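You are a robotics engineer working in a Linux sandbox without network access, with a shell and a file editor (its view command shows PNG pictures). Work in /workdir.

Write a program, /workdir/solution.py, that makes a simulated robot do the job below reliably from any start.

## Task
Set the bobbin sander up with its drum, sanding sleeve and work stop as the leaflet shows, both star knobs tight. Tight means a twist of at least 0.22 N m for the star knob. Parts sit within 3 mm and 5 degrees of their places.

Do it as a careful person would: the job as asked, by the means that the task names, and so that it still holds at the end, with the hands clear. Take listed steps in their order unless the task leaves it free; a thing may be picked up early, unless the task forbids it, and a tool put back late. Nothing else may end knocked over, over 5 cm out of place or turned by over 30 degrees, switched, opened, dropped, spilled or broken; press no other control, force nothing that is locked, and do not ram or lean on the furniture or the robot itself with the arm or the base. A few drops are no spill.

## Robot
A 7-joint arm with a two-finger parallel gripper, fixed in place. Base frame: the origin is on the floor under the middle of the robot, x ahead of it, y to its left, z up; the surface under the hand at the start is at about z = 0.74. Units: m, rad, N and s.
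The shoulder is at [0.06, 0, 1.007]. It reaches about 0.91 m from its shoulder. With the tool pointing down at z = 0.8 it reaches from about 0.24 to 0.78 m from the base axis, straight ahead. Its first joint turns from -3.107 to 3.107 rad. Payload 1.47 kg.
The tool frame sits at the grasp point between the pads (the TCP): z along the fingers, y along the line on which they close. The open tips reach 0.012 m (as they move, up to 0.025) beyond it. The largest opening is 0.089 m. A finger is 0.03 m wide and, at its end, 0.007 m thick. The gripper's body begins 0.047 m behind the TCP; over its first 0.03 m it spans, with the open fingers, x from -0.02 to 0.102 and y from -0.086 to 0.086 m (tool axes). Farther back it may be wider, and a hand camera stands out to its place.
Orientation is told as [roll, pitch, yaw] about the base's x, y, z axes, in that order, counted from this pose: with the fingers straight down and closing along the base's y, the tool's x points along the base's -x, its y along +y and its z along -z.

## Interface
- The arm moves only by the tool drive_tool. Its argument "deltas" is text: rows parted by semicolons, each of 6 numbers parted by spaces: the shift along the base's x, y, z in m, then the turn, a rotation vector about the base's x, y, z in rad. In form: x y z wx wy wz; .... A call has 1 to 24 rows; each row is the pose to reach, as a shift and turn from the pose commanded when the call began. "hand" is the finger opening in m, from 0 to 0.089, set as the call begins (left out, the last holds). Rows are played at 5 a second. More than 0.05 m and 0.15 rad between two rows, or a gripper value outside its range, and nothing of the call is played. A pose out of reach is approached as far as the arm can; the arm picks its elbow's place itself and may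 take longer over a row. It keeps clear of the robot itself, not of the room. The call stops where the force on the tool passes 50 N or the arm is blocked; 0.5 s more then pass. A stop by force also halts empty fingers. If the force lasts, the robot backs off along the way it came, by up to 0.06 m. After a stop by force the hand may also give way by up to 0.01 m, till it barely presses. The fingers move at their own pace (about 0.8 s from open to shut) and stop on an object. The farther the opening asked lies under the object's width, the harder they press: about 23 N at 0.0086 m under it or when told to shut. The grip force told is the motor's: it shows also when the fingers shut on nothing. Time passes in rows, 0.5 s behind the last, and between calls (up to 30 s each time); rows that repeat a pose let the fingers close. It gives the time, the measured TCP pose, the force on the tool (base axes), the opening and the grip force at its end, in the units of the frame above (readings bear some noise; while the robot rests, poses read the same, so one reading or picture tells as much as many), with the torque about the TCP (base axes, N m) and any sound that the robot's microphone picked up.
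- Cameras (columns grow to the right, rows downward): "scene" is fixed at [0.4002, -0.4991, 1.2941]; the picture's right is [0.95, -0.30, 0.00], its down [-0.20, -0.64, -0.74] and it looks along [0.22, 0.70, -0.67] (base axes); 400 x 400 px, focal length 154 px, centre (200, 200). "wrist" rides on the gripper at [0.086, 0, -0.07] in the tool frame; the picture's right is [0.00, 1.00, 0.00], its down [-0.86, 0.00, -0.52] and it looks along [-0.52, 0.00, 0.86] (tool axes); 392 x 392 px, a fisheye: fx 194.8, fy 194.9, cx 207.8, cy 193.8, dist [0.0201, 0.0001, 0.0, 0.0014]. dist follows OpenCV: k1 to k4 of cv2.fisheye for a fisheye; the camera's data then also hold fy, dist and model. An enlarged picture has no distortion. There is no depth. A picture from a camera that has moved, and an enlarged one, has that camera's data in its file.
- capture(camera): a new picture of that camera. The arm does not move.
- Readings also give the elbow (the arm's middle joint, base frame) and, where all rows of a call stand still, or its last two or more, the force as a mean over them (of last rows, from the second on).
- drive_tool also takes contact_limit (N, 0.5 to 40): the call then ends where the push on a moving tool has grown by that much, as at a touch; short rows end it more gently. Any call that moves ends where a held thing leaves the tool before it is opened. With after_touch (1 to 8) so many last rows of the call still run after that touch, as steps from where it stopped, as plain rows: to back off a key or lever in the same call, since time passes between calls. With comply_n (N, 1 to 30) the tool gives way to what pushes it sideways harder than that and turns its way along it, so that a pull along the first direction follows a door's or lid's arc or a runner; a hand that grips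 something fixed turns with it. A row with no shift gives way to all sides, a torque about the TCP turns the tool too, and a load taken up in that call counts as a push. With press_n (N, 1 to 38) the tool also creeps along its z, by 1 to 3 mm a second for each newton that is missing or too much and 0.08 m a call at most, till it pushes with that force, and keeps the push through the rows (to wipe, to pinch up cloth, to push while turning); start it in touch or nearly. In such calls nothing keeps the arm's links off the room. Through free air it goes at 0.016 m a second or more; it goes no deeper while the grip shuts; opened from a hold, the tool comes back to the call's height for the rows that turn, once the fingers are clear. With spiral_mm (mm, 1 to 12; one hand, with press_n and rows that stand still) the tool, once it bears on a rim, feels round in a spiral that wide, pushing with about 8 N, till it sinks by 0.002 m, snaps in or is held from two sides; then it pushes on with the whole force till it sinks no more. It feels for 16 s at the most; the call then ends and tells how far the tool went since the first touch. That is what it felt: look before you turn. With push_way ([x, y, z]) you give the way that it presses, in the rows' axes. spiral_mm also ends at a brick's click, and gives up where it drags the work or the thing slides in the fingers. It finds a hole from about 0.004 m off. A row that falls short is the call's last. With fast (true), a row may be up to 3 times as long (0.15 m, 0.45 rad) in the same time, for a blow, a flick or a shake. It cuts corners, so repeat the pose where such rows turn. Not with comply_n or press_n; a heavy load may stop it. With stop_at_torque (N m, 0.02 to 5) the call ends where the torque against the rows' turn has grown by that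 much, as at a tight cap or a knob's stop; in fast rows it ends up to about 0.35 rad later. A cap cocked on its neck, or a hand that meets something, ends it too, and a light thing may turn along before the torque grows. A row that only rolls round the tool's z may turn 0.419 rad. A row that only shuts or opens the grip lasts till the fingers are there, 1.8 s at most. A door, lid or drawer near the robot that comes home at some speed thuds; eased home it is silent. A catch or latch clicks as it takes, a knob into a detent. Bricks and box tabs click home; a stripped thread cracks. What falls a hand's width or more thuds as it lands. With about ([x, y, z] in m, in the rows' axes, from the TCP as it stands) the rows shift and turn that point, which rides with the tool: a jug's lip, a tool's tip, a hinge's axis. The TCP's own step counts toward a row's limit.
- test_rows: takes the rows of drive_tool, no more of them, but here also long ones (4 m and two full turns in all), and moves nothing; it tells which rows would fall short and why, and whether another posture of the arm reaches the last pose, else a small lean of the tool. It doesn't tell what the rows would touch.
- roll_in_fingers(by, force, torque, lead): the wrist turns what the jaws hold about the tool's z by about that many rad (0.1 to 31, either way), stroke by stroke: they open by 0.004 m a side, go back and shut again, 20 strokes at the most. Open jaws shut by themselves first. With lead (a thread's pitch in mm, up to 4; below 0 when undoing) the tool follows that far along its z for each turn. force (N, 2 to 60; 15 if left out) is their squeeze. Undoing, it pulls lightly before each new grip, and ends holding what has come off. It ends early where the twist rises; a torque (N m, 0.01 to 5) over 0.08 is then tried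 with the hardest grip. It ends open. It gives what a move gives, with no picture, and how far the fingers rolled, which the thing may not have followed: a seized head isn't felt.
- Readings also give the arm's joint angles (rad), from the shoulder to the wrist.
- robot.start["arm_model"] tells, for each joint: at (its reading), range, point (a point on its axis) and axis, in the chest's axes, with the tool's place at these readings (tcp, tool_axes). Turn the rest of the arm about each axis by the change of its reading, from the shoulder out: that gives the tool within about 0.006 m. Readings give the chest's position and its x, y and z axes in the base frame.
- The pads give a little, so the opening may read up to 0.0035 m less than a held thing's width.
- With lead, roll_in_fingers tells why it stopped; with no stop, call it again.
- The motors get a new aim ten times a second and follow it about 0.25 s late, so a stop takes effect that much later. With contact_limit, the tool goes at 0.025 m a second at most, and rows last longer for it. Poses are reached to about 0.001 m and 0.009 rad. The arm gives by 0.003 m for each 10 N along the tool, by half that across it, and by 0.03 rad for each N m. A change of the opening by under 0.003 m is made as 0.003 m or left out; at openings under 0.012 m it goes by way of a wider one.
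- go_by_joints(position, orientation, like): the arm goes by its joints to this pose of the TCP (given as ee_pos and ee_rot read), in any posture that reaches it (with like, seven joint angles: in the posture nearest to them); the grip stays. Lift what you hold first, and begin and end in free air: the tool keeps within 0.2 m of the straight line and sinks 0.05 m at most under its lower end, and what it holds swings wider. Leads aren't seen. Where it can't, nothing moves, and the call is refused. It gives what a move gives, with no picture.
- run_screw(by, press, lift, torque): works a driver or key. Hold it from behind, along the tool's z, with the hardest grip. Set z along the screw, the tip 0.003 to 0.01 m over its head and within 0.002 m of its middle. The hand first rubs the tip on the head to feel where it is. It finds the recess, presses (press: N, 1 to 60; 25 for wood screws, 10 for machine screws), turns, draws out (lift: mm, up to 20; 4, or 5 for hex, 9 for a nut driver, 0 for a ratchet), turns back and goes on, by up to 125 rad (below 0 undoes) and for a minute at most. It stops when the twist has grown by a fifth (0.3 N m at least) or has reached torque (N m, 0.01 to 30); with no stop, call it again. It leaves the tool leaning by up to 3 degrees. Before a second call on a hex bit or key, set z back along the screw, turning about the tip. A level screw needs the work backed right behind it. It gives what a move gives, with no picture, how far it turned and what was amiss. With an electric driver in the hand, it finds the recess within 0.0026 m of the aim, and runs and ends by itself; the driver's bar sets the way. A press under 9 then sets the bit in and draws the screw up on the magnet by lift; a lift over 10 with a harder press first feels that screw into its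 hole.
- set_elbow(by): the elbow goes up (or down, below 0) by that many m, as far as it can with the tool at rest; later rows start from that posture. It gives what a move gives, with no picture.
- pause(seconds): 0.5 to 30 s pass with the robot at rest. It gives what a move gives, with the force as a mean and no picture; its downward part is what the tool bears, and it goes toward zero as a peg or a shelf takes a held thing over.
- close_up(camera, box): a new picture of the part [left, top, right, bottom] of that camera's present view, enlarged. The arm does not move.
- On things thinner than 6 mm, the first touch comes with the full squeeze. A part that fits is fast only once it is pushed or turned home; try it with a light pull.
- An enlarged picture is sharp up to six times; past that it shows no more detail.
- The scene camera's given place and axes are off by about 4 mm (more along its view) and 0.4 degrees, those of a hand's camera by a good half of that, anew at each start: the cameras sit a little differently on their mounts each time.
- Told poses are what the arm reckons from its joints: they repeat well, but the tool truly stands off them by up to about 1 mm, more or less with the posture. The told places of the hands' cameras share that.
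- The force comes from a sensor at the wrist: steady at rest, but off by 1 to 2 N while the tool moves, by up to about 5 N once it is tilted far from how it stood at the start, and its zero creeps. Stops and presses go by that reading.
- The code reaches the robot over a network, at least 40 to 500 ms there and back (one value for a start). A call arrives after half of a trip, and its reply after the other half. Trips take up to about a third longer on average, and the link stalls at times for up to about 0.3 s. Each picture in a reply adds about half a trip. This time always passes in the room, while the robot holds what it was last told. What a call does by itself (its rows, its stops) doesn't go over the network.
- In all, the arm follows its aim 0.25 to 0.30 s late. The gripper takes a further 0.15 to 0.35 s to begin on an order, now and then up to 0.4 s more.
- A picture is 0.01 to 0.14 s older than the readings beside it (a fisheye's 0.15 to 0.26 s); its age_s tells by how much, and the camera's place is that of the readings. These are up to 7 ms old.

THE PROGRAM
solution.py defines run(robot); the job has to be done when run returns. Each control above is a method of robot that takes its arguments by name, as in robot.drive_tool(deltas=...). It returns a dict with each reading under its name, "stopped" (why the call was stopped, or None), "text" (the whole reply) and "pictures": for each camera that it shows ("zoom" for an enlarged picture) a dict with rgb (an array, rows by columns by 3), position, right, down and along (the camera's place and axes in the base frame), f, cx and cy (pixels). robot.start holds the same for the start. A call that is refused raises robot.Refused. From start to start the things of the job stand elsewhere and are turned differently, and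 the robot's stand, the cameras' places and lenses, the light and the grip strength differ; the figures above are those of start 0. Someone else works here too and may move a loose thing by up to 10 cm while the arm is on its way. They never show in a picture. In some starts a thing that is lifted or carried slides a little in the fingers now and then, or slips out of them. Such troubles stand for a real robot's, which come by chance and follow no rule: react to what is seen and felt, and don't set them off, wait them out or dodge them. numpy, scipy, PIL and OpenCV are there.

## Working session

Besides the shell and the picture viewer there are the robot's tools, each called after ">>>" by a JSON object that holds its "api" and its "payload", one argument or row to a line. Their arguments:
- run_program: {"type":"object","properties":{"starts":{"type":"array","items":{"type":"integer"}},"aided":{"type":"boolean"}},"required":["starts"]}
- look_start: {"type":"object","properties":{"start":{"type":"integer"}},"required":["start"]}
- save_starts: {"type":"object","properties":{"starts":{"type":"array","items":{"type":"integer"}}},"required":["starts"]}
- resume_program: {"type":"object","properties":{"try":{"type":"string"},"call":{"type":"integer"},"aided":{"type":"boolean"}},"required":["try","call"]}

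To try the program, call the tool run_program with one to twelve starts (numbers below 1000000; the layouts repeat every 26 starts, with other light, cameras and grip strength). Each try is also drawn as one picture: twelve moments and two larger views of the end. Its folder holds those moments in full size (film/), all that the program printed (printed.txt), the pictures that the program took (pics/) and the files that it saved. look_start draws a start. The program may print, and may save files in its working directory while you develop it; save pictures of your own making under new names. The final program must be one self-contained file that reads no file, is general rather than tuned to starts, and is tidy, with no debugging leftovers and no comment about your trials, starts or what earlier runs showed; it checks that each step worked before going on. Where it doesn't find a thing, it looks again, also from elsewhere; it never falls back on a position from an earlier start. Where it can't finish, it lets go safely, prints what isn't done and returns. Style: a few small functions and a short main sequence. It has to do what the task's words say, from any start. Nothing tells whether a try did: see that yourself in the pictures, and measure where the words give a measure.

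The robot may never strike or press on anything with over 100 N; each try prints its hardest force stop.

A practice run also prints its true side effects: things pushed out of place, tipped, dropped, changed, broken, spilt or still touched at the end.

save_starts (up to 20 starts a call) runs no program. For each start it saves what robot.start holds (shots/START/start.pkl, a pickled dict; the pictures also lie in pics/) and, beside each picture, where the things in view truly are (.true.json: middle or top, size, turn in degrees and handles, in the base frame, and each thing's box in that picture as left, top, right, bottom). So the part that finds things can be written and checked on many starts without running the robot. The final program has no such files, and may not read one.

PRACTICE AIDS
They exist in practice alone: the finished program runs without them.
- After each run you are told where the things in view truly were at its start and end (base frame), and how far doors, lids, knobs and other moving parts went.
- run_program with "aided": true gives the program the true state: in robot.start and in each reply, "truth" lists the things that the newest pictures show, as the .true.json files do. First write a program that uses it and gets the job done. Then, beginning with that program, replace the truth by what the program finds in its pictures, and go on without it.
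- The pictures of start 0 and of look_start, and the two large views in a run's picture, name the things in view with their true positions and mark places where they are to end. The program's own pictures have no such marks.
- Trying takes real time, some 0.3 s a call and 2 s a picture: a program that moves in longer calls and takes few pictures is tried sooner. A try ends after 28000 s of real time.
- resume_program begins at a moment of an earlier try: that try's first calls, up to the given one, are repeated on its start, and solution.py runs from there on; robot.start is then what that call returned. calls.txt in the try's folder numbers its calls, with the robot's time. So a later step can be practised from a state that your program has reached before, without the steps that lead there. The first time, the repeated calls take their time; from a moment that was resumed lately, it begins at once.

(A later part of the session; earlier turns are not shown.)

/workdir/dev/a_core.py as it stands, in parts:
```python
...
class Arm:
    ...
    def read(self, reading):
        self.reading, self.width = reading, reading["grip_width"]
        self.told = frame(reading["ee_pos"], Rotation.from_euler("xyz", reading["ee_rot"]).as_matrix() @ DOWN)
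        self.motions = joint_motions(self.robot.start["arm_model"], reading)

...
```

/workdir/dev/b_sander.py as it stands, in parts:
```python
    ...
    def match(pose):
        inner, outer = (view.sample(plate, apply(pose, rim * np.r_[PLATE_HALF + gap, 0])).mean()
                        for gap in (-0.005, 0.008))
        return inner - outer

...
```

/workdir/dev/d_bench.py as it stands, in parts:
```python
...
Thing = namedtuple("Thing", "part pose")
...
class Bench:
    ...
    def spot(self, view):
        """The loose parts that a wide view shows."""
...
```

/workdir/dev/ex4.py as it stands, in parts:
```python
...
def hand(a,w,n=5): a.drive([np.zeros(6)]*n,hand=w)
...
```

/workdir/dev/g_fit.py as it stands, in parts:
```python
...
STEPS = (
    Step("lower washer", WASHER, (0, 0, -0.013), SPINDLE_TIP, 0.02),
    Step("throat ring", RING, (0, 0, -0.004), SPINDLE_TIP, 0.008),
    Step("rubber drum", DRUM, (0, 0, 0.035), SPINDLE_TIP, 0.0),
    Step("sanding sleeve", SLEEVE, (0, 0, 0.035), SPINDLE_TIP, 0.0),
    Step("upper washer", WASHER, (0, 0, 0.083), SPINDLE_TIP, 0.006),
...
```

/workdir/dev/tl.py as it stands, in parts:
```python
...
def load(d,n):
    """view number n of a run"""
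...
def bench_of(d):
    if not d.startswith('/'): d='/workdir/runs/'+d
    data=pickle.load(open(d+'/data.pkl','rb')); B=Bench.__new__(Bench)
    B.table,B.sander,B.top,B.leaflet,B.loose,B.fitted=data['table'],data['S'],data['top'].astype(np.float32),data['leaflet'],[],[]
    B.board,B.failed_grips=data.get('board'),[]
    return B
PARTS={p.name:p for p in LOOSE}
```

View /workdir/runs/022_start14/film.png

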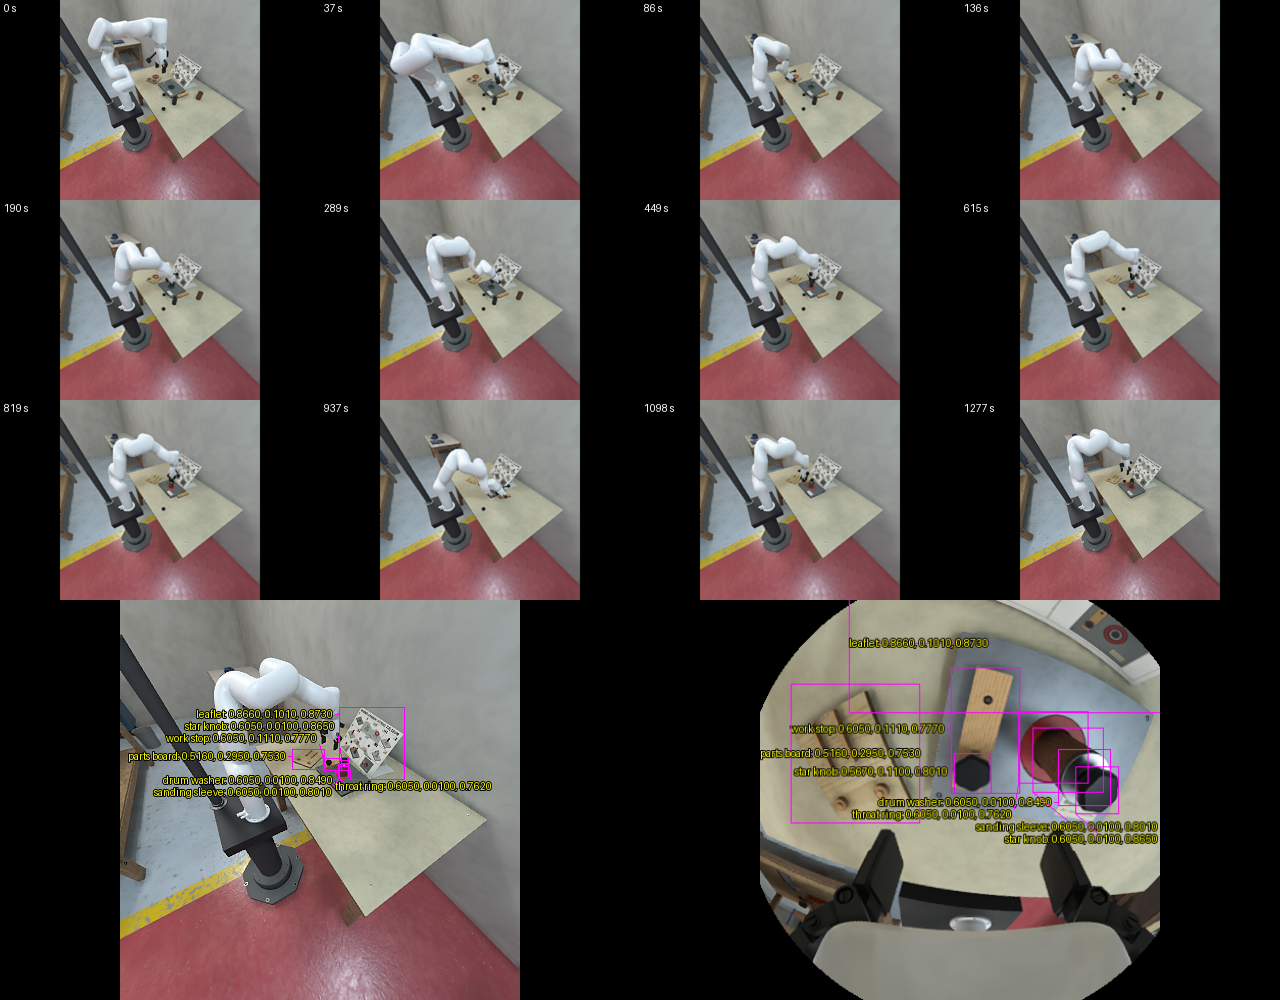

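```bash
cd /workdir && dev/lg 022_start14 "STEP stud" 40; cat dev/tl.py; cat dev/show.py
```

```text
STEP stud's star knob
    hold star knob 7.4 [ 0.3751 -0.6356  0.7716  0.5525 -0.43   -0.0009] (0.056,) 0.253
  #67 drive {'hand': 0.089, 'n': 20} t=977.9 p=[0.476, -0.1358, 0.9011] r=[0.0, 0.296, 2.11] F=[-0.3, 0.3, 0.8] w=0.0884 g=0.1 
  #68 drive {'hand': 0.089, 'n': 14} t=981.3 p=[0.3388, -0.2208, 0.8779] r=[0.002, 0.499, 1.274] F=[-0.7, 0.1, 0.4] w=0.0884 g=0.0 
  #69 pause {'seconds': 0.5} t=982.4 p=[0.3391, -0.2208, 0.8781] r=[0.002, 0.499, 1.274] F=[-0.9, 0.2, 0.4] w=0.0884 g=0.0
  #70 pause {'seconds': 0.5} t=983.4 p=[0.3391, -0.2208, 0.8781] r=[0.002, 0.499, 1.274] F=[-0.7, 0.1, 0.6] w=0.0884 g=0.1
    spot star knob [ 0.3447 -0.2221  0.7534] 1.0 0.99 1.0 True
    close star knob @72 [ 0.3446 -0.2217  0.7535] q=0.82 tilt=[-0. -0.] | true [0.345, -0.222, 0.753] tilt 0 yaw -84.0 err=[-0.4  0.3  0.5]
    hold star knob 0.0 [ 0.3607 -0.6619  0.7758  0.2345 -0.     -0.0001] (0.056,) 0.364
  #73 drive {'hand': 0.089, 'n': 18} t=988.3 p=[0.3445, -0.2219, 0.8733] r=[-0.005, 0.002, 2.71] F=[-0.5, 0.2, 0.6] w=0.0884 g=0.1 
  #74 drive {'hand': 0.056, 'n': 6} t=990.7 p=[0.3445, -0.2219, 0.8733] r=[-0.004, 0.002, 2.718] F=[-0.1, 0.1, 0.5] w=0.0564 g=0.1
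  #75 drive {'cl': 4, 'n': 4} t=995.1 p=[0.3447, -0.2219, 0.7754] r=[0.004, -0.002, 2.71] F=[-0.2, 0.1, 0.5] w=0.0564 g=0.0 
  #76 pause {'seconds': 0.5} t=996.2 p=[0.3447, -0.2218, 0.7756] r=[0.004, -0.002, 2.71] F=[-0.3, 0.2, 0.6] w=0.0564 g=0.1
    between star knob @78 [ 0.345  -0.2223  0.7535] q=0.82 tilt=[-0.  -0.1] | true [0.345, -0.222, 0.753] tilt 0 yaw -84.0 err=[-0.  -0.3  0.5]
  #79 drive {'cl': 4, 'n': 1} t=997.3 p=[0.3456, -0.2224, 0.7757] r=[0.004, -0.002, 2.71] F=[-0.6, 0.3, 0.5] w=0.0564 g=0.0 
  #80 drive {'hand': 0.024, 'n': 6} t=999.7 p=[0.3458, -0.2221, 0.7758] r=[0.0, 0.0, 2.715] F=[-0.1, 0.3, 0.8] w=0.0354 g=27.6
  #81 drive {'n': 3} t=1000.9 p=[0.3457, -0.2218, 0.7905] r=[0.0, 0.0, 2.715] F=[-0.2, 0.1, -0.3] w=0.0354 g=27.3 
  #82 drive {'cl': 10, 'n': 20} t=1011.2 p=[0.4392, -0.0172, 0.7899] r=[0.002, 0.002, -3.025] F=[-0.5, 0.1, 0.1] w=0.0354 g=27.9 
  #83 drive {'cl': 10, 'n': 10} t=1020.2 p=[0.5666, 0.1101, 0.8454] r=[-0.005, -0.002, -2.791] F=[-0.5, 0.1, 0.4] w=0.0354 g=27.9 
  #84 pause {'seconds': 0.5} t=1021.2 p=[0.5664, 0.1099, 0.8456] r=[-0.005, -0.002, -2.791] F=[-0.6, 0.1, 0.5] w=0.0354 g=27.8
  #85 pause {'seconds': 0.5} t=1022.3 p=[0.5664, 0.1099, 0.8456] r=[-0.005, -0.002, -2.791] F=[-0.6, 0.1, 0.5] w=0.0354 g=27.8
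    held star knob @87 [0.5662 0.1096 0.8206] q=0.98 tilt=[ 0.4 -0.2] off=[-0.2 -0.4 -2.7] rot=[ 0.1  0.1 -0. ] | true [0.566, 0.11, 0.82] tilt 0 yaw -40.0 err=[ 0.2 -0.4  0.6]
    line_up 1.12 0.009 [ 0.8931 -0.1284  0.0614]
  #88 drive {'cl': 4, 'n': 1} t=1023.5 p=[0.567, 0.1108, 0.8482] r=[0.002, 0.003, -2.798] F=[-0.5, 0.5, 0.6] w=0.0354 g=27.8 
  #89 pause {'seconds': 0.5} t=1024.5 p=[0.567, 0.1104, 0.8481] r=[0.002, 0.003, -2.8] F=[-0.8, 0.5, 0.6] w=0.0354 g=28.0
  #90 pause {'seconds': 0.5} t=1025.6 p=[0.567, 0.1105, 0.8481] r=[0.002, 0.003, -2.8] F=[-1.0, 0.4, 0.5] w=0.0354 g=27.7
    held star knob @92 [0.567  0.1097 0.823 ] q=0.99 tilt=[-0. -0.] off=[-0.1 -0.3 -0.1] rot=[ 0.1 -0.  -0.1] | true [0.566, 0.11, 0.822] tilt 0 yaw -40.0 err=[ 1.  -0.3  1. ]
    line_up 0.41 0.005 [ 0.9703 -0.2285  0.0622]
  #93 drive {'cl': 4, 'n': 2} t=1027.5 p=[0.5674, 0.1102, 0.8346] r=[0.001, 0.004, -2.791] F=[0.1, 0.3, 1.0] w=0.0354 g=28.3 stopped in row 2: CONTACT
    left 2.3 try 0 [0.1, 0.3, 1.0]
  #94 pause {'seconds': 0.5} t=1028.5 p=[0.5674, 0.1102, 0.8346] r=[0.001, 0.004, -2.791] F=[0.1, 0.3, 0.7] w=0.0354 g=27.7
    lowered star knob @95 [0.5675 0.1094 0.8095] q=0.00 tilt=[-0.1 -0.1] | true [0.567, 0.11, 0.809] tilt 0 yaw -40.0 err=[ 0.5 -0.6  0.5]
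  #96 drive {'hand': 0.0444, 'n': 6} t=1030.8 p=[0.5674, 0.1102, 0.8346] r=[0.001, 0.004, -2.791] F=[-0.1, 0.6, 0.7] w=0.0445 g=0.1
  #97 drive {'n': 2} t=1031.8 p=[0.5678, 0.1101, 0.8697] r=[0.001, 0.004, -2.793] F=[-0.2, 0.3, 0.5] w=0.0445 g=0.1 
  #98 drive {'hand': 0.089, 'n': 11} t=1034.6 p=[0.4991, 0.0958, 1.1005] r=[0.002, 0.702, -2.922] F=[-0.3, 0.4, 1.1] w=0.0887 g=0.0 
  #99 go_by {} t=1036.7 p=[0.471, 0.0898, 1.0998] r=[0.0, 0.345, -2.927] F=[0.2, 0.4, 0.7] w=0.0887 g=0.1 
  #100 drive {'hand': 0.089, 'n': 9} t=1039.1 p=[0.5658, 0.1098, 0.9295] r=[0.0, 0.005, -2.927] F=[-0.2, 0.7, 0.9] w=0.0887 g=0.1 
  #101 pause {'seconds': 0.5} t=1040.1 p=[0.5654, 0.1098, 0.9297] r=[0.0, 0.007, -2.927] F=[-0.3, 0.5, 0.7] w=0.0887 g=0.1
  #102 pause {'seconds': 0.5} t=1041.2 p=[0.5654, 0.1097, 0.9297] r=[0.0, 0.007, -2.927] F=[-0.2, 0.6, 0.6] w=0.0887 g=0.1
    check star knob @104 [0.566  0.1096 0.8072] q=0.82 tilt=[-0. -0.] off=[-0.2 -0.2  5.7] rot=[ 0.  -0.  17.4] | true [0.567, 0.11, 0.809] tilt 0 yaw -40.0 err=[-1.  -0.4 -1.8]
    colour 1.0
import pickle,glob,json,os,re,time
from PIL import Image, ImageDraw
_src=''.join(open('/workdir/dev/'+f).read() for f in sorted(os.listdir('/workdir/dev')) if re.match(r'[a-y]_.*\.py$',f))
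exec(compile(_src,'src','exec'))
np.set_printoptions(precision=2,suppress=True,linewidth=200)
CAMT=None
def loadpic(f):
    p=json.load(open(f[:-4]+'.json')); p['rgb']=np.array(Image.open(f).convert('RGB')); return p
def runviews(d):
    """views of a run in order, with readings and truth"""
    fs=[f for f in sorted(glob.glob(d+'/pics/*.png'),key=lambda f:int(os.path.basename(f).split('_')[0])) if not os.path.basename(f).startswith('000')]
    ps=sorted(glob.glob(d+'/pic*.pkl'),key=lambda f:int(re.findall(r'(\d+)\.pkl',f)[0])); data=pickle.load(open(d+'/data.pkl','rb')); out={}
    assert len(fs)==len(ps),(len(fs),len(ps))
    for f,p in zip(fs,ps):
        q=pickle.load(open(p,'rb')); r=q['reading']
        H=frame(r['ee_pos'],Rotation.from_euler('xyz',r['ee_rot']).as_matrix()@DOWN)
        v=View(loadpic(f),data['mount'],H,r['grip_width']); v.truth=q['truth']; v.file=f; v.call=int(re.findall(r'(\d+)\.pkl',p)[0])
        out[int(os.path.basename(f).split('_')[0])]=v
    return out,data
NAMES={'drum washer':WASHER,'throat ring':RING,'rubber drum':DRUM,'sanding sleeve':SLEEVE,'star knob':KNOB,'work stop':STOP}
def tpose(t): return frame(t['centre'],np.radians(t['yaw']+(90 if t['name']=='work stop' else 0))*UP)
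def draw(v,items,k=2,text=''):
    im=Image.fromarray(v.rgb.astype(np.uint8)).resize((len(v.rgb)*k,)*2,Image.BICUBIC); D=ImageDraw.Draw(im)
    for part,pose,*c in items:
        p,n=contour(v,part,pose)
        for u in v.project(apply(pose,p))*k: D.rectangle([u[0]-.5,u[1]-.5,u[0]+.5,u[1]+.5],fill=c[0] if c else (0,255,0))
    D.text((2,2),text,fill=(255,255,0)); return im
def sheet(ims,cols,f='/tmp/a.png',size=None):
    if size: ims=[i.resize((size,size),Image.LANCZOS) for i in ims]
    w=ims[0].size[0]; M=Image.new('RGB',(w*cols,w*((len(ims)+cols-1)//cols)))
    for i,im in enumerate(ims): M.paste(im,(i%cols*w,i//cols*w))
    M.save(f)
def tilt(T): return np.degrees(T[:2,2])
def hand_from(p):
    axes=np.array([p['right'],p['down'],p['along']]).T
    cam=frame([0.086,0,-0.07],Rotation.from_matrix(np.array([[0,1,0],[-0.857,0,-0.515],[-0.515,0,0.857]]).T).as_matrix())
    return frame(p['position'],Rotation.from_matrix(axes).as_matrix())@inverse(cam)
def views006(s):
    d=f'/workdir/runs/006_start{s}'; data=pickle.load(open(d+'/data.pkl','rb')); out=[]
    for f in sorted(glob.glob(d+'/pics/*_wrist.png'))[1:]:
        p=loadpic(f); v=View(p,data['mount'],hand_from(p),0.0887); v.file=f; out.append(v)
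    return out,data

def heading(pose): return np.arctan2(-pose[0, 1], pose[1, 1])
def L(*a): pass
def D(*a,**k): pass
def load(d,n):
    """view number n of a run"""
    if not d.startswith('/'): d='/workdir/runs/'+d
    q=pickle.load(open(d+'/pic%03d.pkl'%n,'rb')); r=q['reading']; p=q['pic']; p['rgb']=cv2.imdecode(p['rgb'],1)
    data=pickle.load(open(d+'/data.pkl','rb')) if os.path.exists(d+'/data.pkl') else dict(mount=np.eye(4))
    import types
    model=data.get('model') or pickle.load(open('/workdir/shots/0/start.pkl','rb'))['arm_model']
    arm=Arm(types.SimpleNamespace(start=dict(r,arm_model=model)))
    if q['camera']=='wrist': arm.errors=data['errors'] if 'errors' in data else np.r_[np.zeros(7),data['mount'][:3,3],Rotation.from_matrix(data['mount'][:3,:3]).as_rotvec()]
    v=View(p,arm); v.truth=q['truth']; v.data=data; v.reading=r
    return v
def bench_of(d):
    if not d.startswith('/'): d='/workdir/runs/'+d
    data=pickle.load(open(d+'/data.pkl','rb')); B=Bench.__new__(Bench)
    B.table,B.sander,B.top,B.leaflet,B.loose,B.fitted=data['table'],data['S'],data['top'].astype(np.float32),data['leaflet'],[],[]
    B.board,B.failed_grips=data.get('board'),[]
    return B
PARTS={p.name:p for p in LOOSE}
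import sys
exec(open('/workdir/dev/tl.py').read())
d=sys.argv[1]; cols=int(sys.argv[2]); size=int(sys.argv[3]); ims=[]
for a in sys.argv[4:]:
    dd,n=(a.split(':') if ':' in a else (d,a)); n=int(n); v=load(dd,n); items=[]
    for f in glob.glob('/workdir/runs/'+dd+'/note%03d_*.pkl'%n):
        q=pickle.load(open(f,'rb')); items.append((PARTS[q['part']],q['pose']))
    ims.append(draw(v,items,k=2,text=a))
sheet(ims,cols,size=size)
```

```bash
cd /workdir && python3 dev/show.py 022_start14 3 500 3 37 27 && python3 -c "
import pickle
for n in (3,37):
    d=pickle.load(open('runs/022_start14/pic%03d.pkl'%n,'rb'))
    print([ (t['name'],t['centre'],t['tilt']) for t in d['truth'] if 'knob' in t['name']])
"
```

```text
[('star knob', [0.605, 0.01, 0.865], 0), ('star knob', [0.345, -0.222, 0.753], 0)]
[('star knob', [0.605, 0.01, 0.865], 0), ('star knob', [0.345, -0.222, 0.753], 0)]
```

View /tmp/a.png

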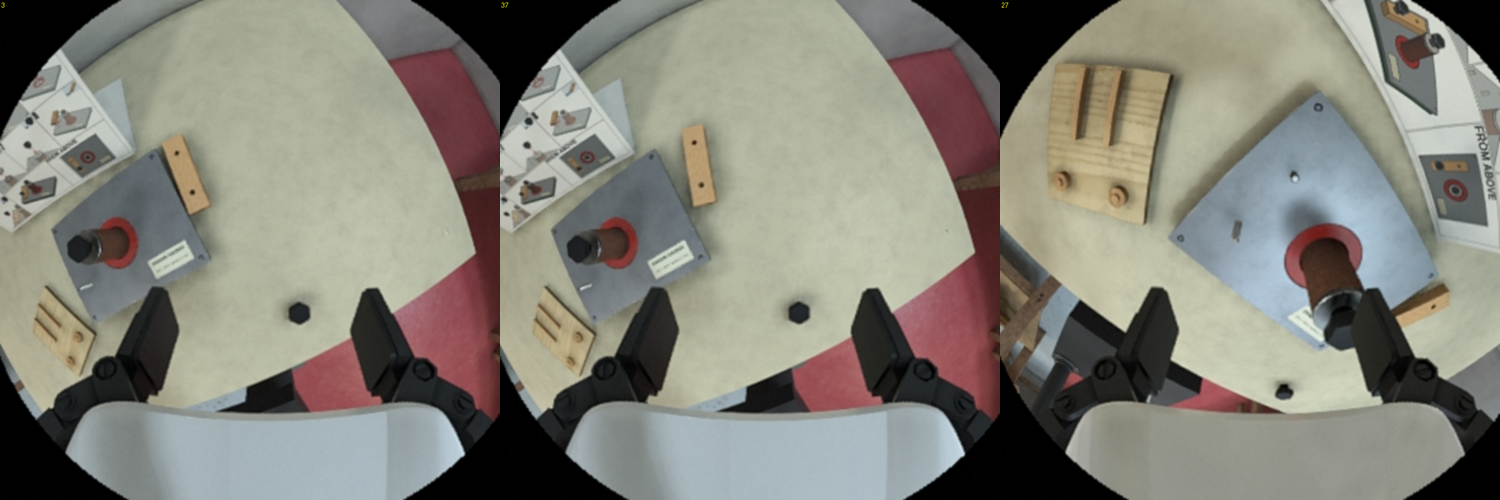

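```bash
cd /workdir && cat > /tmp/det.py <<'EOF'
import sys
exec(open('/workdir/dev/tl.py').read())
from multiprocessing import Pool
REC=[]
def L(*a):
    if a and a[0]=="    spot": REC.append(a[1:])
def job(d):
    out=[]
    if not os.path.exists(d+'/log.txt'): return out
    k=-1; names=[s.name for s in STEPS]; caps=[]
    for line in open(d+'/log.txt'):
        if line.startswith('STEP'): k=names.index(line[5:].strip())
        m=re.match(r'  #(\d+) capture',line)
        if m: caps.append((int(m.group(1)),k))
    B=bench_of(d)
    for n,k in caps:
        try: v=load(d,n)
        except Exception as e: continue
        if v.dist is None or v.width<0.08 or v.truth is None: continue
        if k<0 and v.hand[2,3]<1.0: continue
        B.fitted=[Thing(s.part,B.sander@s.seat) for s in STEPS[:max(k,0)]]
        REC.clear(); B.spot(v)
        for name,pos,up,score,q,sure in REC:
            tn='drum washer' if name=='washer' else name
            ts=[t for t in v.truth if t['name']==tn]
            t=min(ts,key=lambda t:np.linalg.norm(t['centre']-pos)) if ts else None
            err=np.linalg.norm((t['centre']-pos)[:2]) if t else 9
            out.append((os.path.basename(d),n,name,np.round(pos,3).tolist(),float(up),float(score),float(q),sure,round(float(err),3),t and t['tilt'],round(float(np.linalg.norm(pos-v.eye)),2),k))
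    return out
if __name__=='__main__':
    ds=sorted(sum([glob.glob('/workdir/runs/'+g) for g in sys.argv[1:]],[]))
    with Pool(2) as p: res=sum(p.map(job,ds,1),[])
    pickle.dump(res,open('/tmp/det.pkl','wb'))
    for name in PARTS:
        rs=[r for r in res if r[2]==name and r[7]]
        good=[r for r in rs if r[8]<0.02 and (abs(r[4])>0.9)==(r[9]<30 or r[9]>150)]
        print(name,len(rs),'good',len(good),'score pct',np.percentile([r[5] for r in good],[0,5,50]),'q',np.percentile([r[6] for r in good],[0,5,50]))
        for r in rs:
            if r not in good: print('   ',r)
EOF
time python3 /tmp/det.py '016*' '020*' '022*'
```

```text
throat ring 67 good 67 score pct [0.68 0.81 0.93] q [0.59 0.65 0.89]
work stop 296 good 264 score pct [0.54 0.65 0.76] q [0.49 0.61 0.87]
    ('016_start6', 178, 'work stop', [0.626, 0.31, 0.751], 1.0, 0.71, 0.55, True, 0.02, 0, 0.29, 2)
    ('020_start10', 141, 'work stop', [0.166, 0.663, 0.751], 1.0, 0.58, 0.65, True, 0.342, 0, 0.37, 1)
    ('020_start10', 208, 'work stop', [0.167, 0.663, 0.751], 1.0, 0.59, 0.63, True, 0.343, 0, 0.37, 3)
    ('020_start10', 221, 'work stop', [0.151, 0.629, 0.751], 1.0, 0.58, 0.61, True, 0.315, 0, 0.25, 4)
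    ('020_start10', 242, 'work stop', [0.166, 0.663, 0.751], 1.0, 0.56, 0.64, True, 0.342, 0, 0.37, 4)
    ('020_start10', 281, 'work stop', [0.167, 0.664, 0.751], 1.0, 0.58, 0.65, True, 0.343, 0, 0.37, 4)
    ('020_start10', 364, 'work stop', [0.166, 0.663, 0.751], 1.0, 0.57, 0.62, True, 0.343, 0, 0.37, 5)
    ('020_start10', 386, 'work stop', [0.171, 0.657, 0.751], 1.0, 0.69, 0.48, True, 0.382, 0, 0.31, 6)
    ('020_start14', 348, 'work stop', [0.543, 0.256, 0.751], 1.0, 0.56, 0.61, True, 0.431, 0, 0.38, 4)
    ('020_start9', 138, 'work stop', [0.523, -0.084, 0.751], 1.0, 0.67, 0.63, True, 0.022, 0, 0.19, 2)
    ('020_start9', 147, 'work stop', [0.523, -0.084, 0.751], 1.0, 0.66, 0.61, True, 0.022, 0, 0.19, 2)
    ('020_start9', 224, 'work stop', [0.523, -0.084, 0.751], 1.0, 0.69, 0.61, True, 0.022, 0, 0.19, 2)
    ('020_start9', 319, 'work stop', [0.524, -0.085, 0.751], 1.0, 0.7, 0.6, True, 0.021, 0, 0.19, 2)
    ('020_start9', 356, 'work stop', [0.523, -0.084, 0.751], 1.0, 0.66, 0.61, True, 0.022, 0, 0.19, 2)
    ('020_start9', 360, 'work stop', [0.523, -0.084, 0.751], 1.0, 0.65, 0.61, True, 0.021, 0, 0.19, 2)
    ('020_start9', 415, 'work stop', [0.524, -0.085, 0.751], 1.0, 0.65, 0.62, True, 0.021, 0, 0.19, 2)
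    ('020_start9', 443, 'work stop', [0.524, -0.085, 0.751], 1.0, 0.68, 0.61, True, 0.021, 0, 0.19, 2)
    ('020_start9', 447, 'work stop', [0.524, -0.085, 0.751], 1.0, 0.66, 0.6, True, 0.021, 0, 0.19, 2)
    ('020_start9', 483, 'work stop', [0.523, -0.085, 0.751], 1.0, 0.68, 0.61, True, 0.022, 0, 0.19, 2)
    ('020_start9', 528, 'work stop', [0.522, -0.084, 0.751], 1.0, 0.64, 0.63, True, 0.022, 0, 0.19, 2)
    ('020_start9', 553, 'work stop', [0.523, -0.084, 0.751], 1.0, 0.66, 0.62, True, 0.022, 0, 0.19, 2)
    ('020_start9', 571, 'work stop', [0.524, -0.084, 0.751], 1.0, 0.63, 0.6, True, 0.021, 0, 0.19, 2)
    ('020_start9', 616, 'work stop', [0.523, -0.084, 0.751], 1.0, 0.66, 0.6, True, 0.022, 0, 0.19, 2)
    ('020_start9', 656, 'work stop', [0.523, -0.084, 0.751], 1.0, 0.66, 0.63, True, 0.022, 0, 0.19, 2)
    ('020_start9', 664, 'work stop', [0.523, -0.084, 0.751], 1.0, 0.66, 0.62, True, 0.022, 0, 0.19, 2)
    ('020_start9', 682, 'work stop', [0.524, -0.085, 0.751], 1.0, 0.69, 0.61, True, 0.021, 0, 0.19, 2)
    ('020_start9', 692, 'work stop', [0.524, -0.085, 0.751], 1.0, 0.66, 0.62, True, 0.021, 0, 0.19, 2)
    ('020_start9', 741, 'work stop', [0.523, -0.084, 0.751], 1.0, 0.67, 0.62, True, 0.022, 0, 0.19, 2)
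    ('020_start9', 766, 'work stop', [0.523, -0.085, 0.751], 1.0, 0.64, 0.64, True, 0.022, 0, 0.19, 2)
    ('020_start9', 850, 'work stop', [0.524, -0.085, 0.751], 1.0, 0.67, 0.61, True, 0.021, 0, 0.19, 2)
    ('020_start9', 860, 'work stop', [0.523, -0.085, 0.751], 1.0, 0.69, 0.62, True, 0.022, 0, 0.19, 2)
    ('022_start14', 27, 'work stop', [0.555, 0.255, 0.751], 1.0, 0.5, 0.65, True, 0.455, 0, 0.28, 6)
sanding sleeve 116 good 113 score pct [0.62 0.75 0.9 ] q [0.57 0.67 0.97]
    ('016_start3', 34, 'sanding sleeve', [0.339, -0.296, 0.767], -0.0, 0.62, 0.81, True, 0.02, 0, 0.55, -1)
    ('020_start10', 30, 'sanding sleeve', [0.649, 0.412, 0.767], 0.0, 0.87, 0.69, True, 0.018, 0, 0.51, -1)
    ('020_start14', 34, 'sanding sleeve', [0.775, -0.304, 0.767], -0.0, 0.9, 0.71, True, 0.018, 0, 0.54, -1)
rubber drum 122 good 121 score pct [0.63 0.72 0.79] q [0.67 0.8  0.85]
    ('020_start12', 4, 'rubber drum', [0.595, -0.14, 0.764], -0.0, 0.9, 0.51, True, 0.021, 0, 0.54, -1)
star knob 277 good 191 score pct [0.64 0.82 0.98] q [0.59 0.69 1.  ]
    ('016_start2', 3, 'star knob', [0.396, -0.202, 0.756], 0.43, 1.0, 1.0, True, 0.006, 0, 0.59, -1)
    ('016_start2', 30, 'star knob', [0.7, -0.244, 0.756], 0.43, 0.98, 0.88, True, 0.004, 0, 0.45, -1)
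    ('016_start2', 34, 'star knob', [0.697, -0.252, 0.756], 0.43, 0.99, 1.0, True, 0.005, 0, 0.5, -1)
    ('016_start2', 312, 'star knob', [0.396, -0.199, 0.756], 0.43, 0.99, 0.93, True, 0.004, 0, 0.43, 6)
    ('016_start2', 355, 'star knob', [0.396, -0.199, 0.756], 0.43, 0.97, 0.88, True, 0.004, 0, 0.43, 7)
    ('016_start3', 34, 'star knob', [0.608, -0.338, 0.756], 0.43, 0.98, 1.0, True, 0.005, 0, 0.53, -1)
    ('016_start3', 149, 'star knob', [0.5, -0.305, 0.756], 0.43, 1.0, 0.81, True, 0.005, 0, 0.2, 3)
    ('016_start3', 214, 'star knob', [0.49, -0.308, 0.756], 0.43, 1.0, 0.7, True, 0.005, 0, 0.2, 5)
    ('016_start3', 335, 'star knob', [0.603, -0.327, 0.756], 0.43, 1.0, 0.87, True, 0.006, 0, 0.2, 7)
    ('016_start3', 343, 'star knob', [0.603, -0.327, 0.756], 0.43, 1.0, 0.83, True, 0.006, 0, 0.2, 7)
    ('016_start5', 4, 'star knob', [0.439, -0.217, 0.756], 0.43, 0.98, 0.95, True, 0.005, 0, 0.59, -1)
    ('016_start5', 35, 'star knob', [0.439, -0.218, 0.756], 0.43, 0.97, 1.0, True, 0.006, 0, 0.51, -1)
    ('016_start5', 124, 'star knob', [0.638, -0.323, 0.756], 0.43, 1.0, 0.67, True, 0.007, 0, 0.23, 2)
    ('016_start5', 374, 'star knob', [0.64, -0.329, 0.756], 0.43, 0.99, 0.92, True, 0.005, 0, 0.44, 7)
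    ('016_start6', 4, 'star knob', [0.487, 0.147, 0.756], 0.43, 0.94, 0.83, True, 0.003, 0, 0.45, -1)
    ('016_start6', 288, 'star knob', [0.483, 0.143, 0.756], 0.43, 1.0, 0.71, True, 0.004, 0, 0.21, 5)
    ('016_start6', 297, 'star knob', [0.483, 0.144, 0.756], 0.43, 0.96, 0.77, True, 0.002, 0, 0.42, 5)
    ('016_start6', 301, 'star knob', [0.482, 0.143, 0.756], 0.43, 1.0, 0.72, True, 0.003, 0, 0.21, 5)
    ('016_start6', 398, 'star knob', [0.728, 0.086, 0.756], 0.43, 0.99, 0.66, True, 0.004, 0, 0.21, 5)
    ('016_start6', 407, 'star knob', [0.727, 0.086, 0.756], 0.43, 0.98, 0.65, True, 0.005, 0, 0.21, 5)
    ('016_start6', 433, 'star knob', [0.728, 0.086, 0.756], 0.43, 0.99, 0.68, True, 0.004, 0, 0.21, 5)
    ('016_start6', 515, 'star knob', [0.375, 0.252, 0.756], 0.43, 0.89, 0.82, True, 0.003, 0, 0.45, 7)
    ('020_start10', 4, 'star knob', [0.765, 0.464, 0.756], 0.43, 1.0, 0.94, True, 0.005, 0, 0.59, -1)
    ('020_start10', 4, 'star knob', [0.459, 0.24, 0.756], 0.43, 0.98, 0.92, True, 0.005, 0, 0.45, -1)
    ('020_start10', 27, 'star knob', [0.765, 0.464, 0.756], 0.43, 0.99, 1.0, True, 0.006, 0, 0.53, -1)
    ('020_start10', 27, 'star knob', [0.46, 0.237, 0.756], 0.43, 0.97, 0.79, True, 0.003, 0, 0.41, -1)
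    ('020_start10', 30, 'star knob', [0.467, 0.235, 0.756], 0.43, 0.98, 1.0, True, 0.004, 0, 0.48, -1)
    ('020_start10', 146, 'star knob', [0.467, 0.24, 0.756], 0.43, 0.95, 0.63, True, 0.005, 0, 0.21, 2)
    ('020_start10', 179, 'star knob', [0.764, 0.462, 0.756], 0.43, 0.95, 0.65, True, 0.004, 0, 0.2, 3)
    ('020_start10', 214, 'star knob', [0.764, 0.465, 0.756], 0.43, 0.99, 0.87, True, 0.006, 0, 0.53, 4)
    ('020_start10', 214, 'star knob', [0.46, 0.237, 0.756], 0.43, 0.97, 0.79, True, 0.003, 0, 0.41, 4)
    ('020_start10', 503, 'star knob', [0.604, 0.369, 0.756], 0.43, 0.99, 0.7, True, 0.006, 0, 0.21, 7)
    ('020_start12', 29, 'star knob', [0.724, -0.233, 0.756], 0.43, 0.99, 0.91, True, 0.008, 0, 0.46, -1)
    ('020_start12', 29, 'star knob', [0.411, -0.349, 0.756], 0.43, 0.98, 0.79, True, 0.006, 0, 0.45, -1)
    ('020_start12', 33, 'star knob', [0.721, -0.242, 0.756], 0.43, 0.98, 0.9, True, 0.012, 0, 0.53, -1)
    ('020_start12', 158, 'star knob', [0.721, -0.243, 0.756], 0.43, 0.89, 0.8, True, 0.013, 0, 0.22, 2)
    ('020_start12', 191, 'star knob', [0.725, -0.232, 0.756], 0.43, 0.95, 0.89, True, 0.009, 0, 0.24, 3)
    ('020_start12', 352, 'star knob', [0.411, -0.349, 0.756], 0.43, 0.98, 0.75, True, 0.006, 0, 0.45, 6)
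    ('020_start13', 4, 'star knob', [0.564, -0.098, 0.756], 0.43, 0.99, 1.0, True, 0.006, 0, 0.51, -1)
    ('020_start13', 34, 'star knob', [0.511, -0.289, 0.756], 0.43, 1.0, 0.94, True, 0.007, 0, 0.57, -1)
    ('020_start13', 34, 'star knob', [0.568, -0.097, 0.756], 0.43, 0.98, 0.96, True, 0.006, 0, 0.45, -1)
    ('020_start13', 74, 'star knob', [0.563, -0.097, 0.756], 0.43, 1.0, 0.71, True, 0.005, 0, 0.34, 0)
    ('020_start13', 110, 'star knob', [0.563, -0.097, 0.756], 0.43, 0.99, 0.68, True, 0.005, 0, 0.34, 1)
    ('020_start13', 120, 'star knob', [0.563, -0.097, 0.756], 0.43, 0.99, 0.68, True, 0.005, 0, 0.34, 1)
    ('020_start13', 149, 'star knob', [0.563, -0.097, 0.756], 0.43, 0.99, 0.68, True, 0.005, 0, 0.34, 2)
    ('020_start13', 183, 'star knob', [0.563, -0.097, 0.756], 0.43, 1.0, 0.68, True, 0.005, 0, 0.34, 3)
    ('020_start13', 306, 'star knob', [0.512, -0.288, 0.756], 0.43, 0.92, 0.71, True, 0.005, 0, 0.28, 6)
    ('020_start14', 4, 'star knob', [0.46, -0.058, 0.756], 0.43, 0.96, 0.95, True, 0.004, 0, 0.49, -1)
    ('020_start14', 30, 'star knob', [0.34, -0.223, 0.756], 0.43, 0.99, 1.0, True, 0.005, 0, 0.44, -1)
    ('020_start14', 164, 'star knob', [0.455, -0.057, 0.756], 0.43, 0.97, 0.69, True, 0.004, 0, 0.35, 0)
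    ('020_start14', 200, 'star knob', [0.455, -0.053, 0.756], 0.43, 0.95, 0.68, True, 0.005, 0, 0.35, 0)
    ('020_start14', 240, 'star knob', [0.454, -0.053, 0.756], 0.43, 0.94, 0.76, True, 0.005, 0, 0.35, 1)
    ('020_start14', 250, 'star knob', [0.455, -0.052, 0.756], 0.43, 0.94, 0.72, True, 0.005, 0, 0.34, 1)
    ('020_start14', 287, 'star knob', [0.455, -0.052, 0.756], 0.43, 0.93, 0.79, True, 0.005, 0, 0.35, 2)
    ('020_start14', 316, 'star knob', [0.454, -0.053, 0.756], 0.43, 0.95, 0.71, True, 0.005, 0, 0.35, 3)
    ('020_start14', 348, 'star knob', [0.454, -0.053, 0.756], 0.43, 0.97, 0.71, True, 0.005, 0, 0.35, 4)
    ('020_start14', 353, 'star knob', [0.452, -0.056, 0.756], 0.43, 0.89, 0.9, True, 0.007, 0, 0.21, 5)
    ('020_start15', 4, 'star knob', [0.759, 0.159, 0.756], 0.43, 0.98, 1.0, True, 0.007, 0, 0.51, -1)
    ('020_start15', 4, 'star knob', [0.512, 0.356, 0.756], 0.43, 0.97, 0.95, True, 0.007, 0, 0.48, -1)
    ('020_start15', 31, 'star knob', [0.512, 0.354, 0.756], 0.43, 0.93, 0.88, True, 0.005, 0, 0.42, -1)
    ('020_start15', 35, 'star knob', [0.516, 0.348, 0.756], 0.43, 0.9, 0.88, True, 0.006, 0, 0.44, -1)
    ('020_start15', 39, 'star knob', [0.517, 0.351, 0.756], 0.43, 0.99, 0.95, True, 0.007, 0, 0.54, -1)
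    ('020_start15', 155, 'star knob', [0.756, 0.152, 0.756], 0.43, 0.9, 0.76, True, 0.007, 0, 0.22, 3)
    ('020_start15', 343, 'star knob', [0.748, 0.156, 0.756], 0.43, 0.99, 0.69, True, 0.004, 0, 0.21, 7)
    ('020_start7', 30, 'star knob', [0.283, -0.183, 0.756], 0.43, 1.0, 0.91, True, 0.006, 0, 0.48, -1)
    ('020_start7', 30, 'star knob', [0.696, -0.224, 0.756], 0.43, 0.99, 0.92, True, 0.005, 0, 0.44, -1)
    ('020_start7', 34, 'star knob', [0.695, -0.226, 0.756], 0.43, 0.98, 0.94, True, 0.005, 0, 0.54, -1)
    ('020_start8', 30, 'star knob', [0.519, -0.329, 0.756], 0.43, 0.97, 0.81, True, 0.004, 0, 0.41, -1)
    ('020_start8', 34, 'star knob', [0.519, -0.33, 0.756], 0.43, 0.97, 0.91, True, 0.004, 0, 0.5, -1)
    ('020_start9', 4, 'star knob', [0.359, 0.071, 0.756], 0.43, 0.98, 0.91, True, 0.003, 0, 0.47, -1)
    ('020_start9', 35, 'star knob', [0.581, -0.178, 0.756], 0.43, 0.99, 1.0, True, 0.006, 0, 0.5, -1)
    ('020_start9', 35, 'star knob', [0.358, 0.072, 0.756], 0.43, 0.99, 0.96, True, 0.004, 0, 0.45, -1)
    ('020_start9', 160, 'star knob', [0.584, -0.172, 0.756], 0.43, 0.97, 0.89, True, 0.002, 0, 0.4, 2)
    ('020_start9', 210, 'star knob', [0.585, -0.171, 0.756], 0.43, 0.97, 0.85, True, 0.003, 0, 0.4, 2)
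    ('020_start9', 287, 'star knob', [0.585, -0.172, 0.756], 0.43, 0.98, 0.82, True, 0.003, 0, 0.41, 2)
    ('020_start9', 374, 'star knob', [0.584, -0.172, 0.756], 0.43, 0.97, 0.82, True, 0.002, 0, 0.4, 2)
    ('020_start9', 384, 'star knob', [0.584, -0.172, 0.756], 0.43, 0.97, 0.82, True, 0.002, 0, 0.4, 2)
    ('020_start9', 548, 'star knob', [0.585, -0.172, 0.756], 0.43, 0.98, 0.88, True, 0.003, 0, 0.4, 2)
    ('020_start9', 575, 'star knob', [0.584, -0.172, 0.756], 0.43, 0.96, 0.82, True, 0.002, 0, 0.4, 2)
    ('020_start9', 687, 'star knob', [0.585, -0.172, 0.756], 0.43, 0.97, 0.88, True, 0.003, 0, 0.4, 2)
    ('020_start9', 697, 'star knob', [0.585, -0.172, 0.756], 0.43, 0.97, 0.85, True, 0.003, 0, 0.4, 2)
    ('020_start9', 718, 'star knob', [0.584, -0.172, 0.756], 0.43, 0.97, 0.79, True, 0.002, 0, 0.4, 2)
    ('020_start9', 728, 'star knob', [0.585, -0.172, 0.756], 0.43, 0.95, 0.81, True, 0.003, 0, 0.4, 2)
    ('020_start9', 855, 'star knob', [0.584, -0.172, 0.756], 0.43, 0.98, 0.79, True, 0.002, 0, 0.4, 2)
    ('022_start14', 3, 'star knob', [0.34, -0.221, 0.756], 0.43, 0.98, 0.96, True, 0.006, 0, 0.44, 6)
    ('022_start14', 37, 'star knob', [0.34, -0.221, 0.756], 0.43, 0.99, 0.92, True, 0.006, 0, 0.44, 6)
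washer 138 good 137 score pct [0.51 0.59 0.85] q [0.56 0.66 0.8 ]
    ('016_start2', 30, 'washer', [0.488, 0.243, 0.745], 1.0, 0.77, 0.76, True, 0.023, 0, 0.64, -1)
real	7m15.966s
user	9m56.673s
sys	1m13.180s
```

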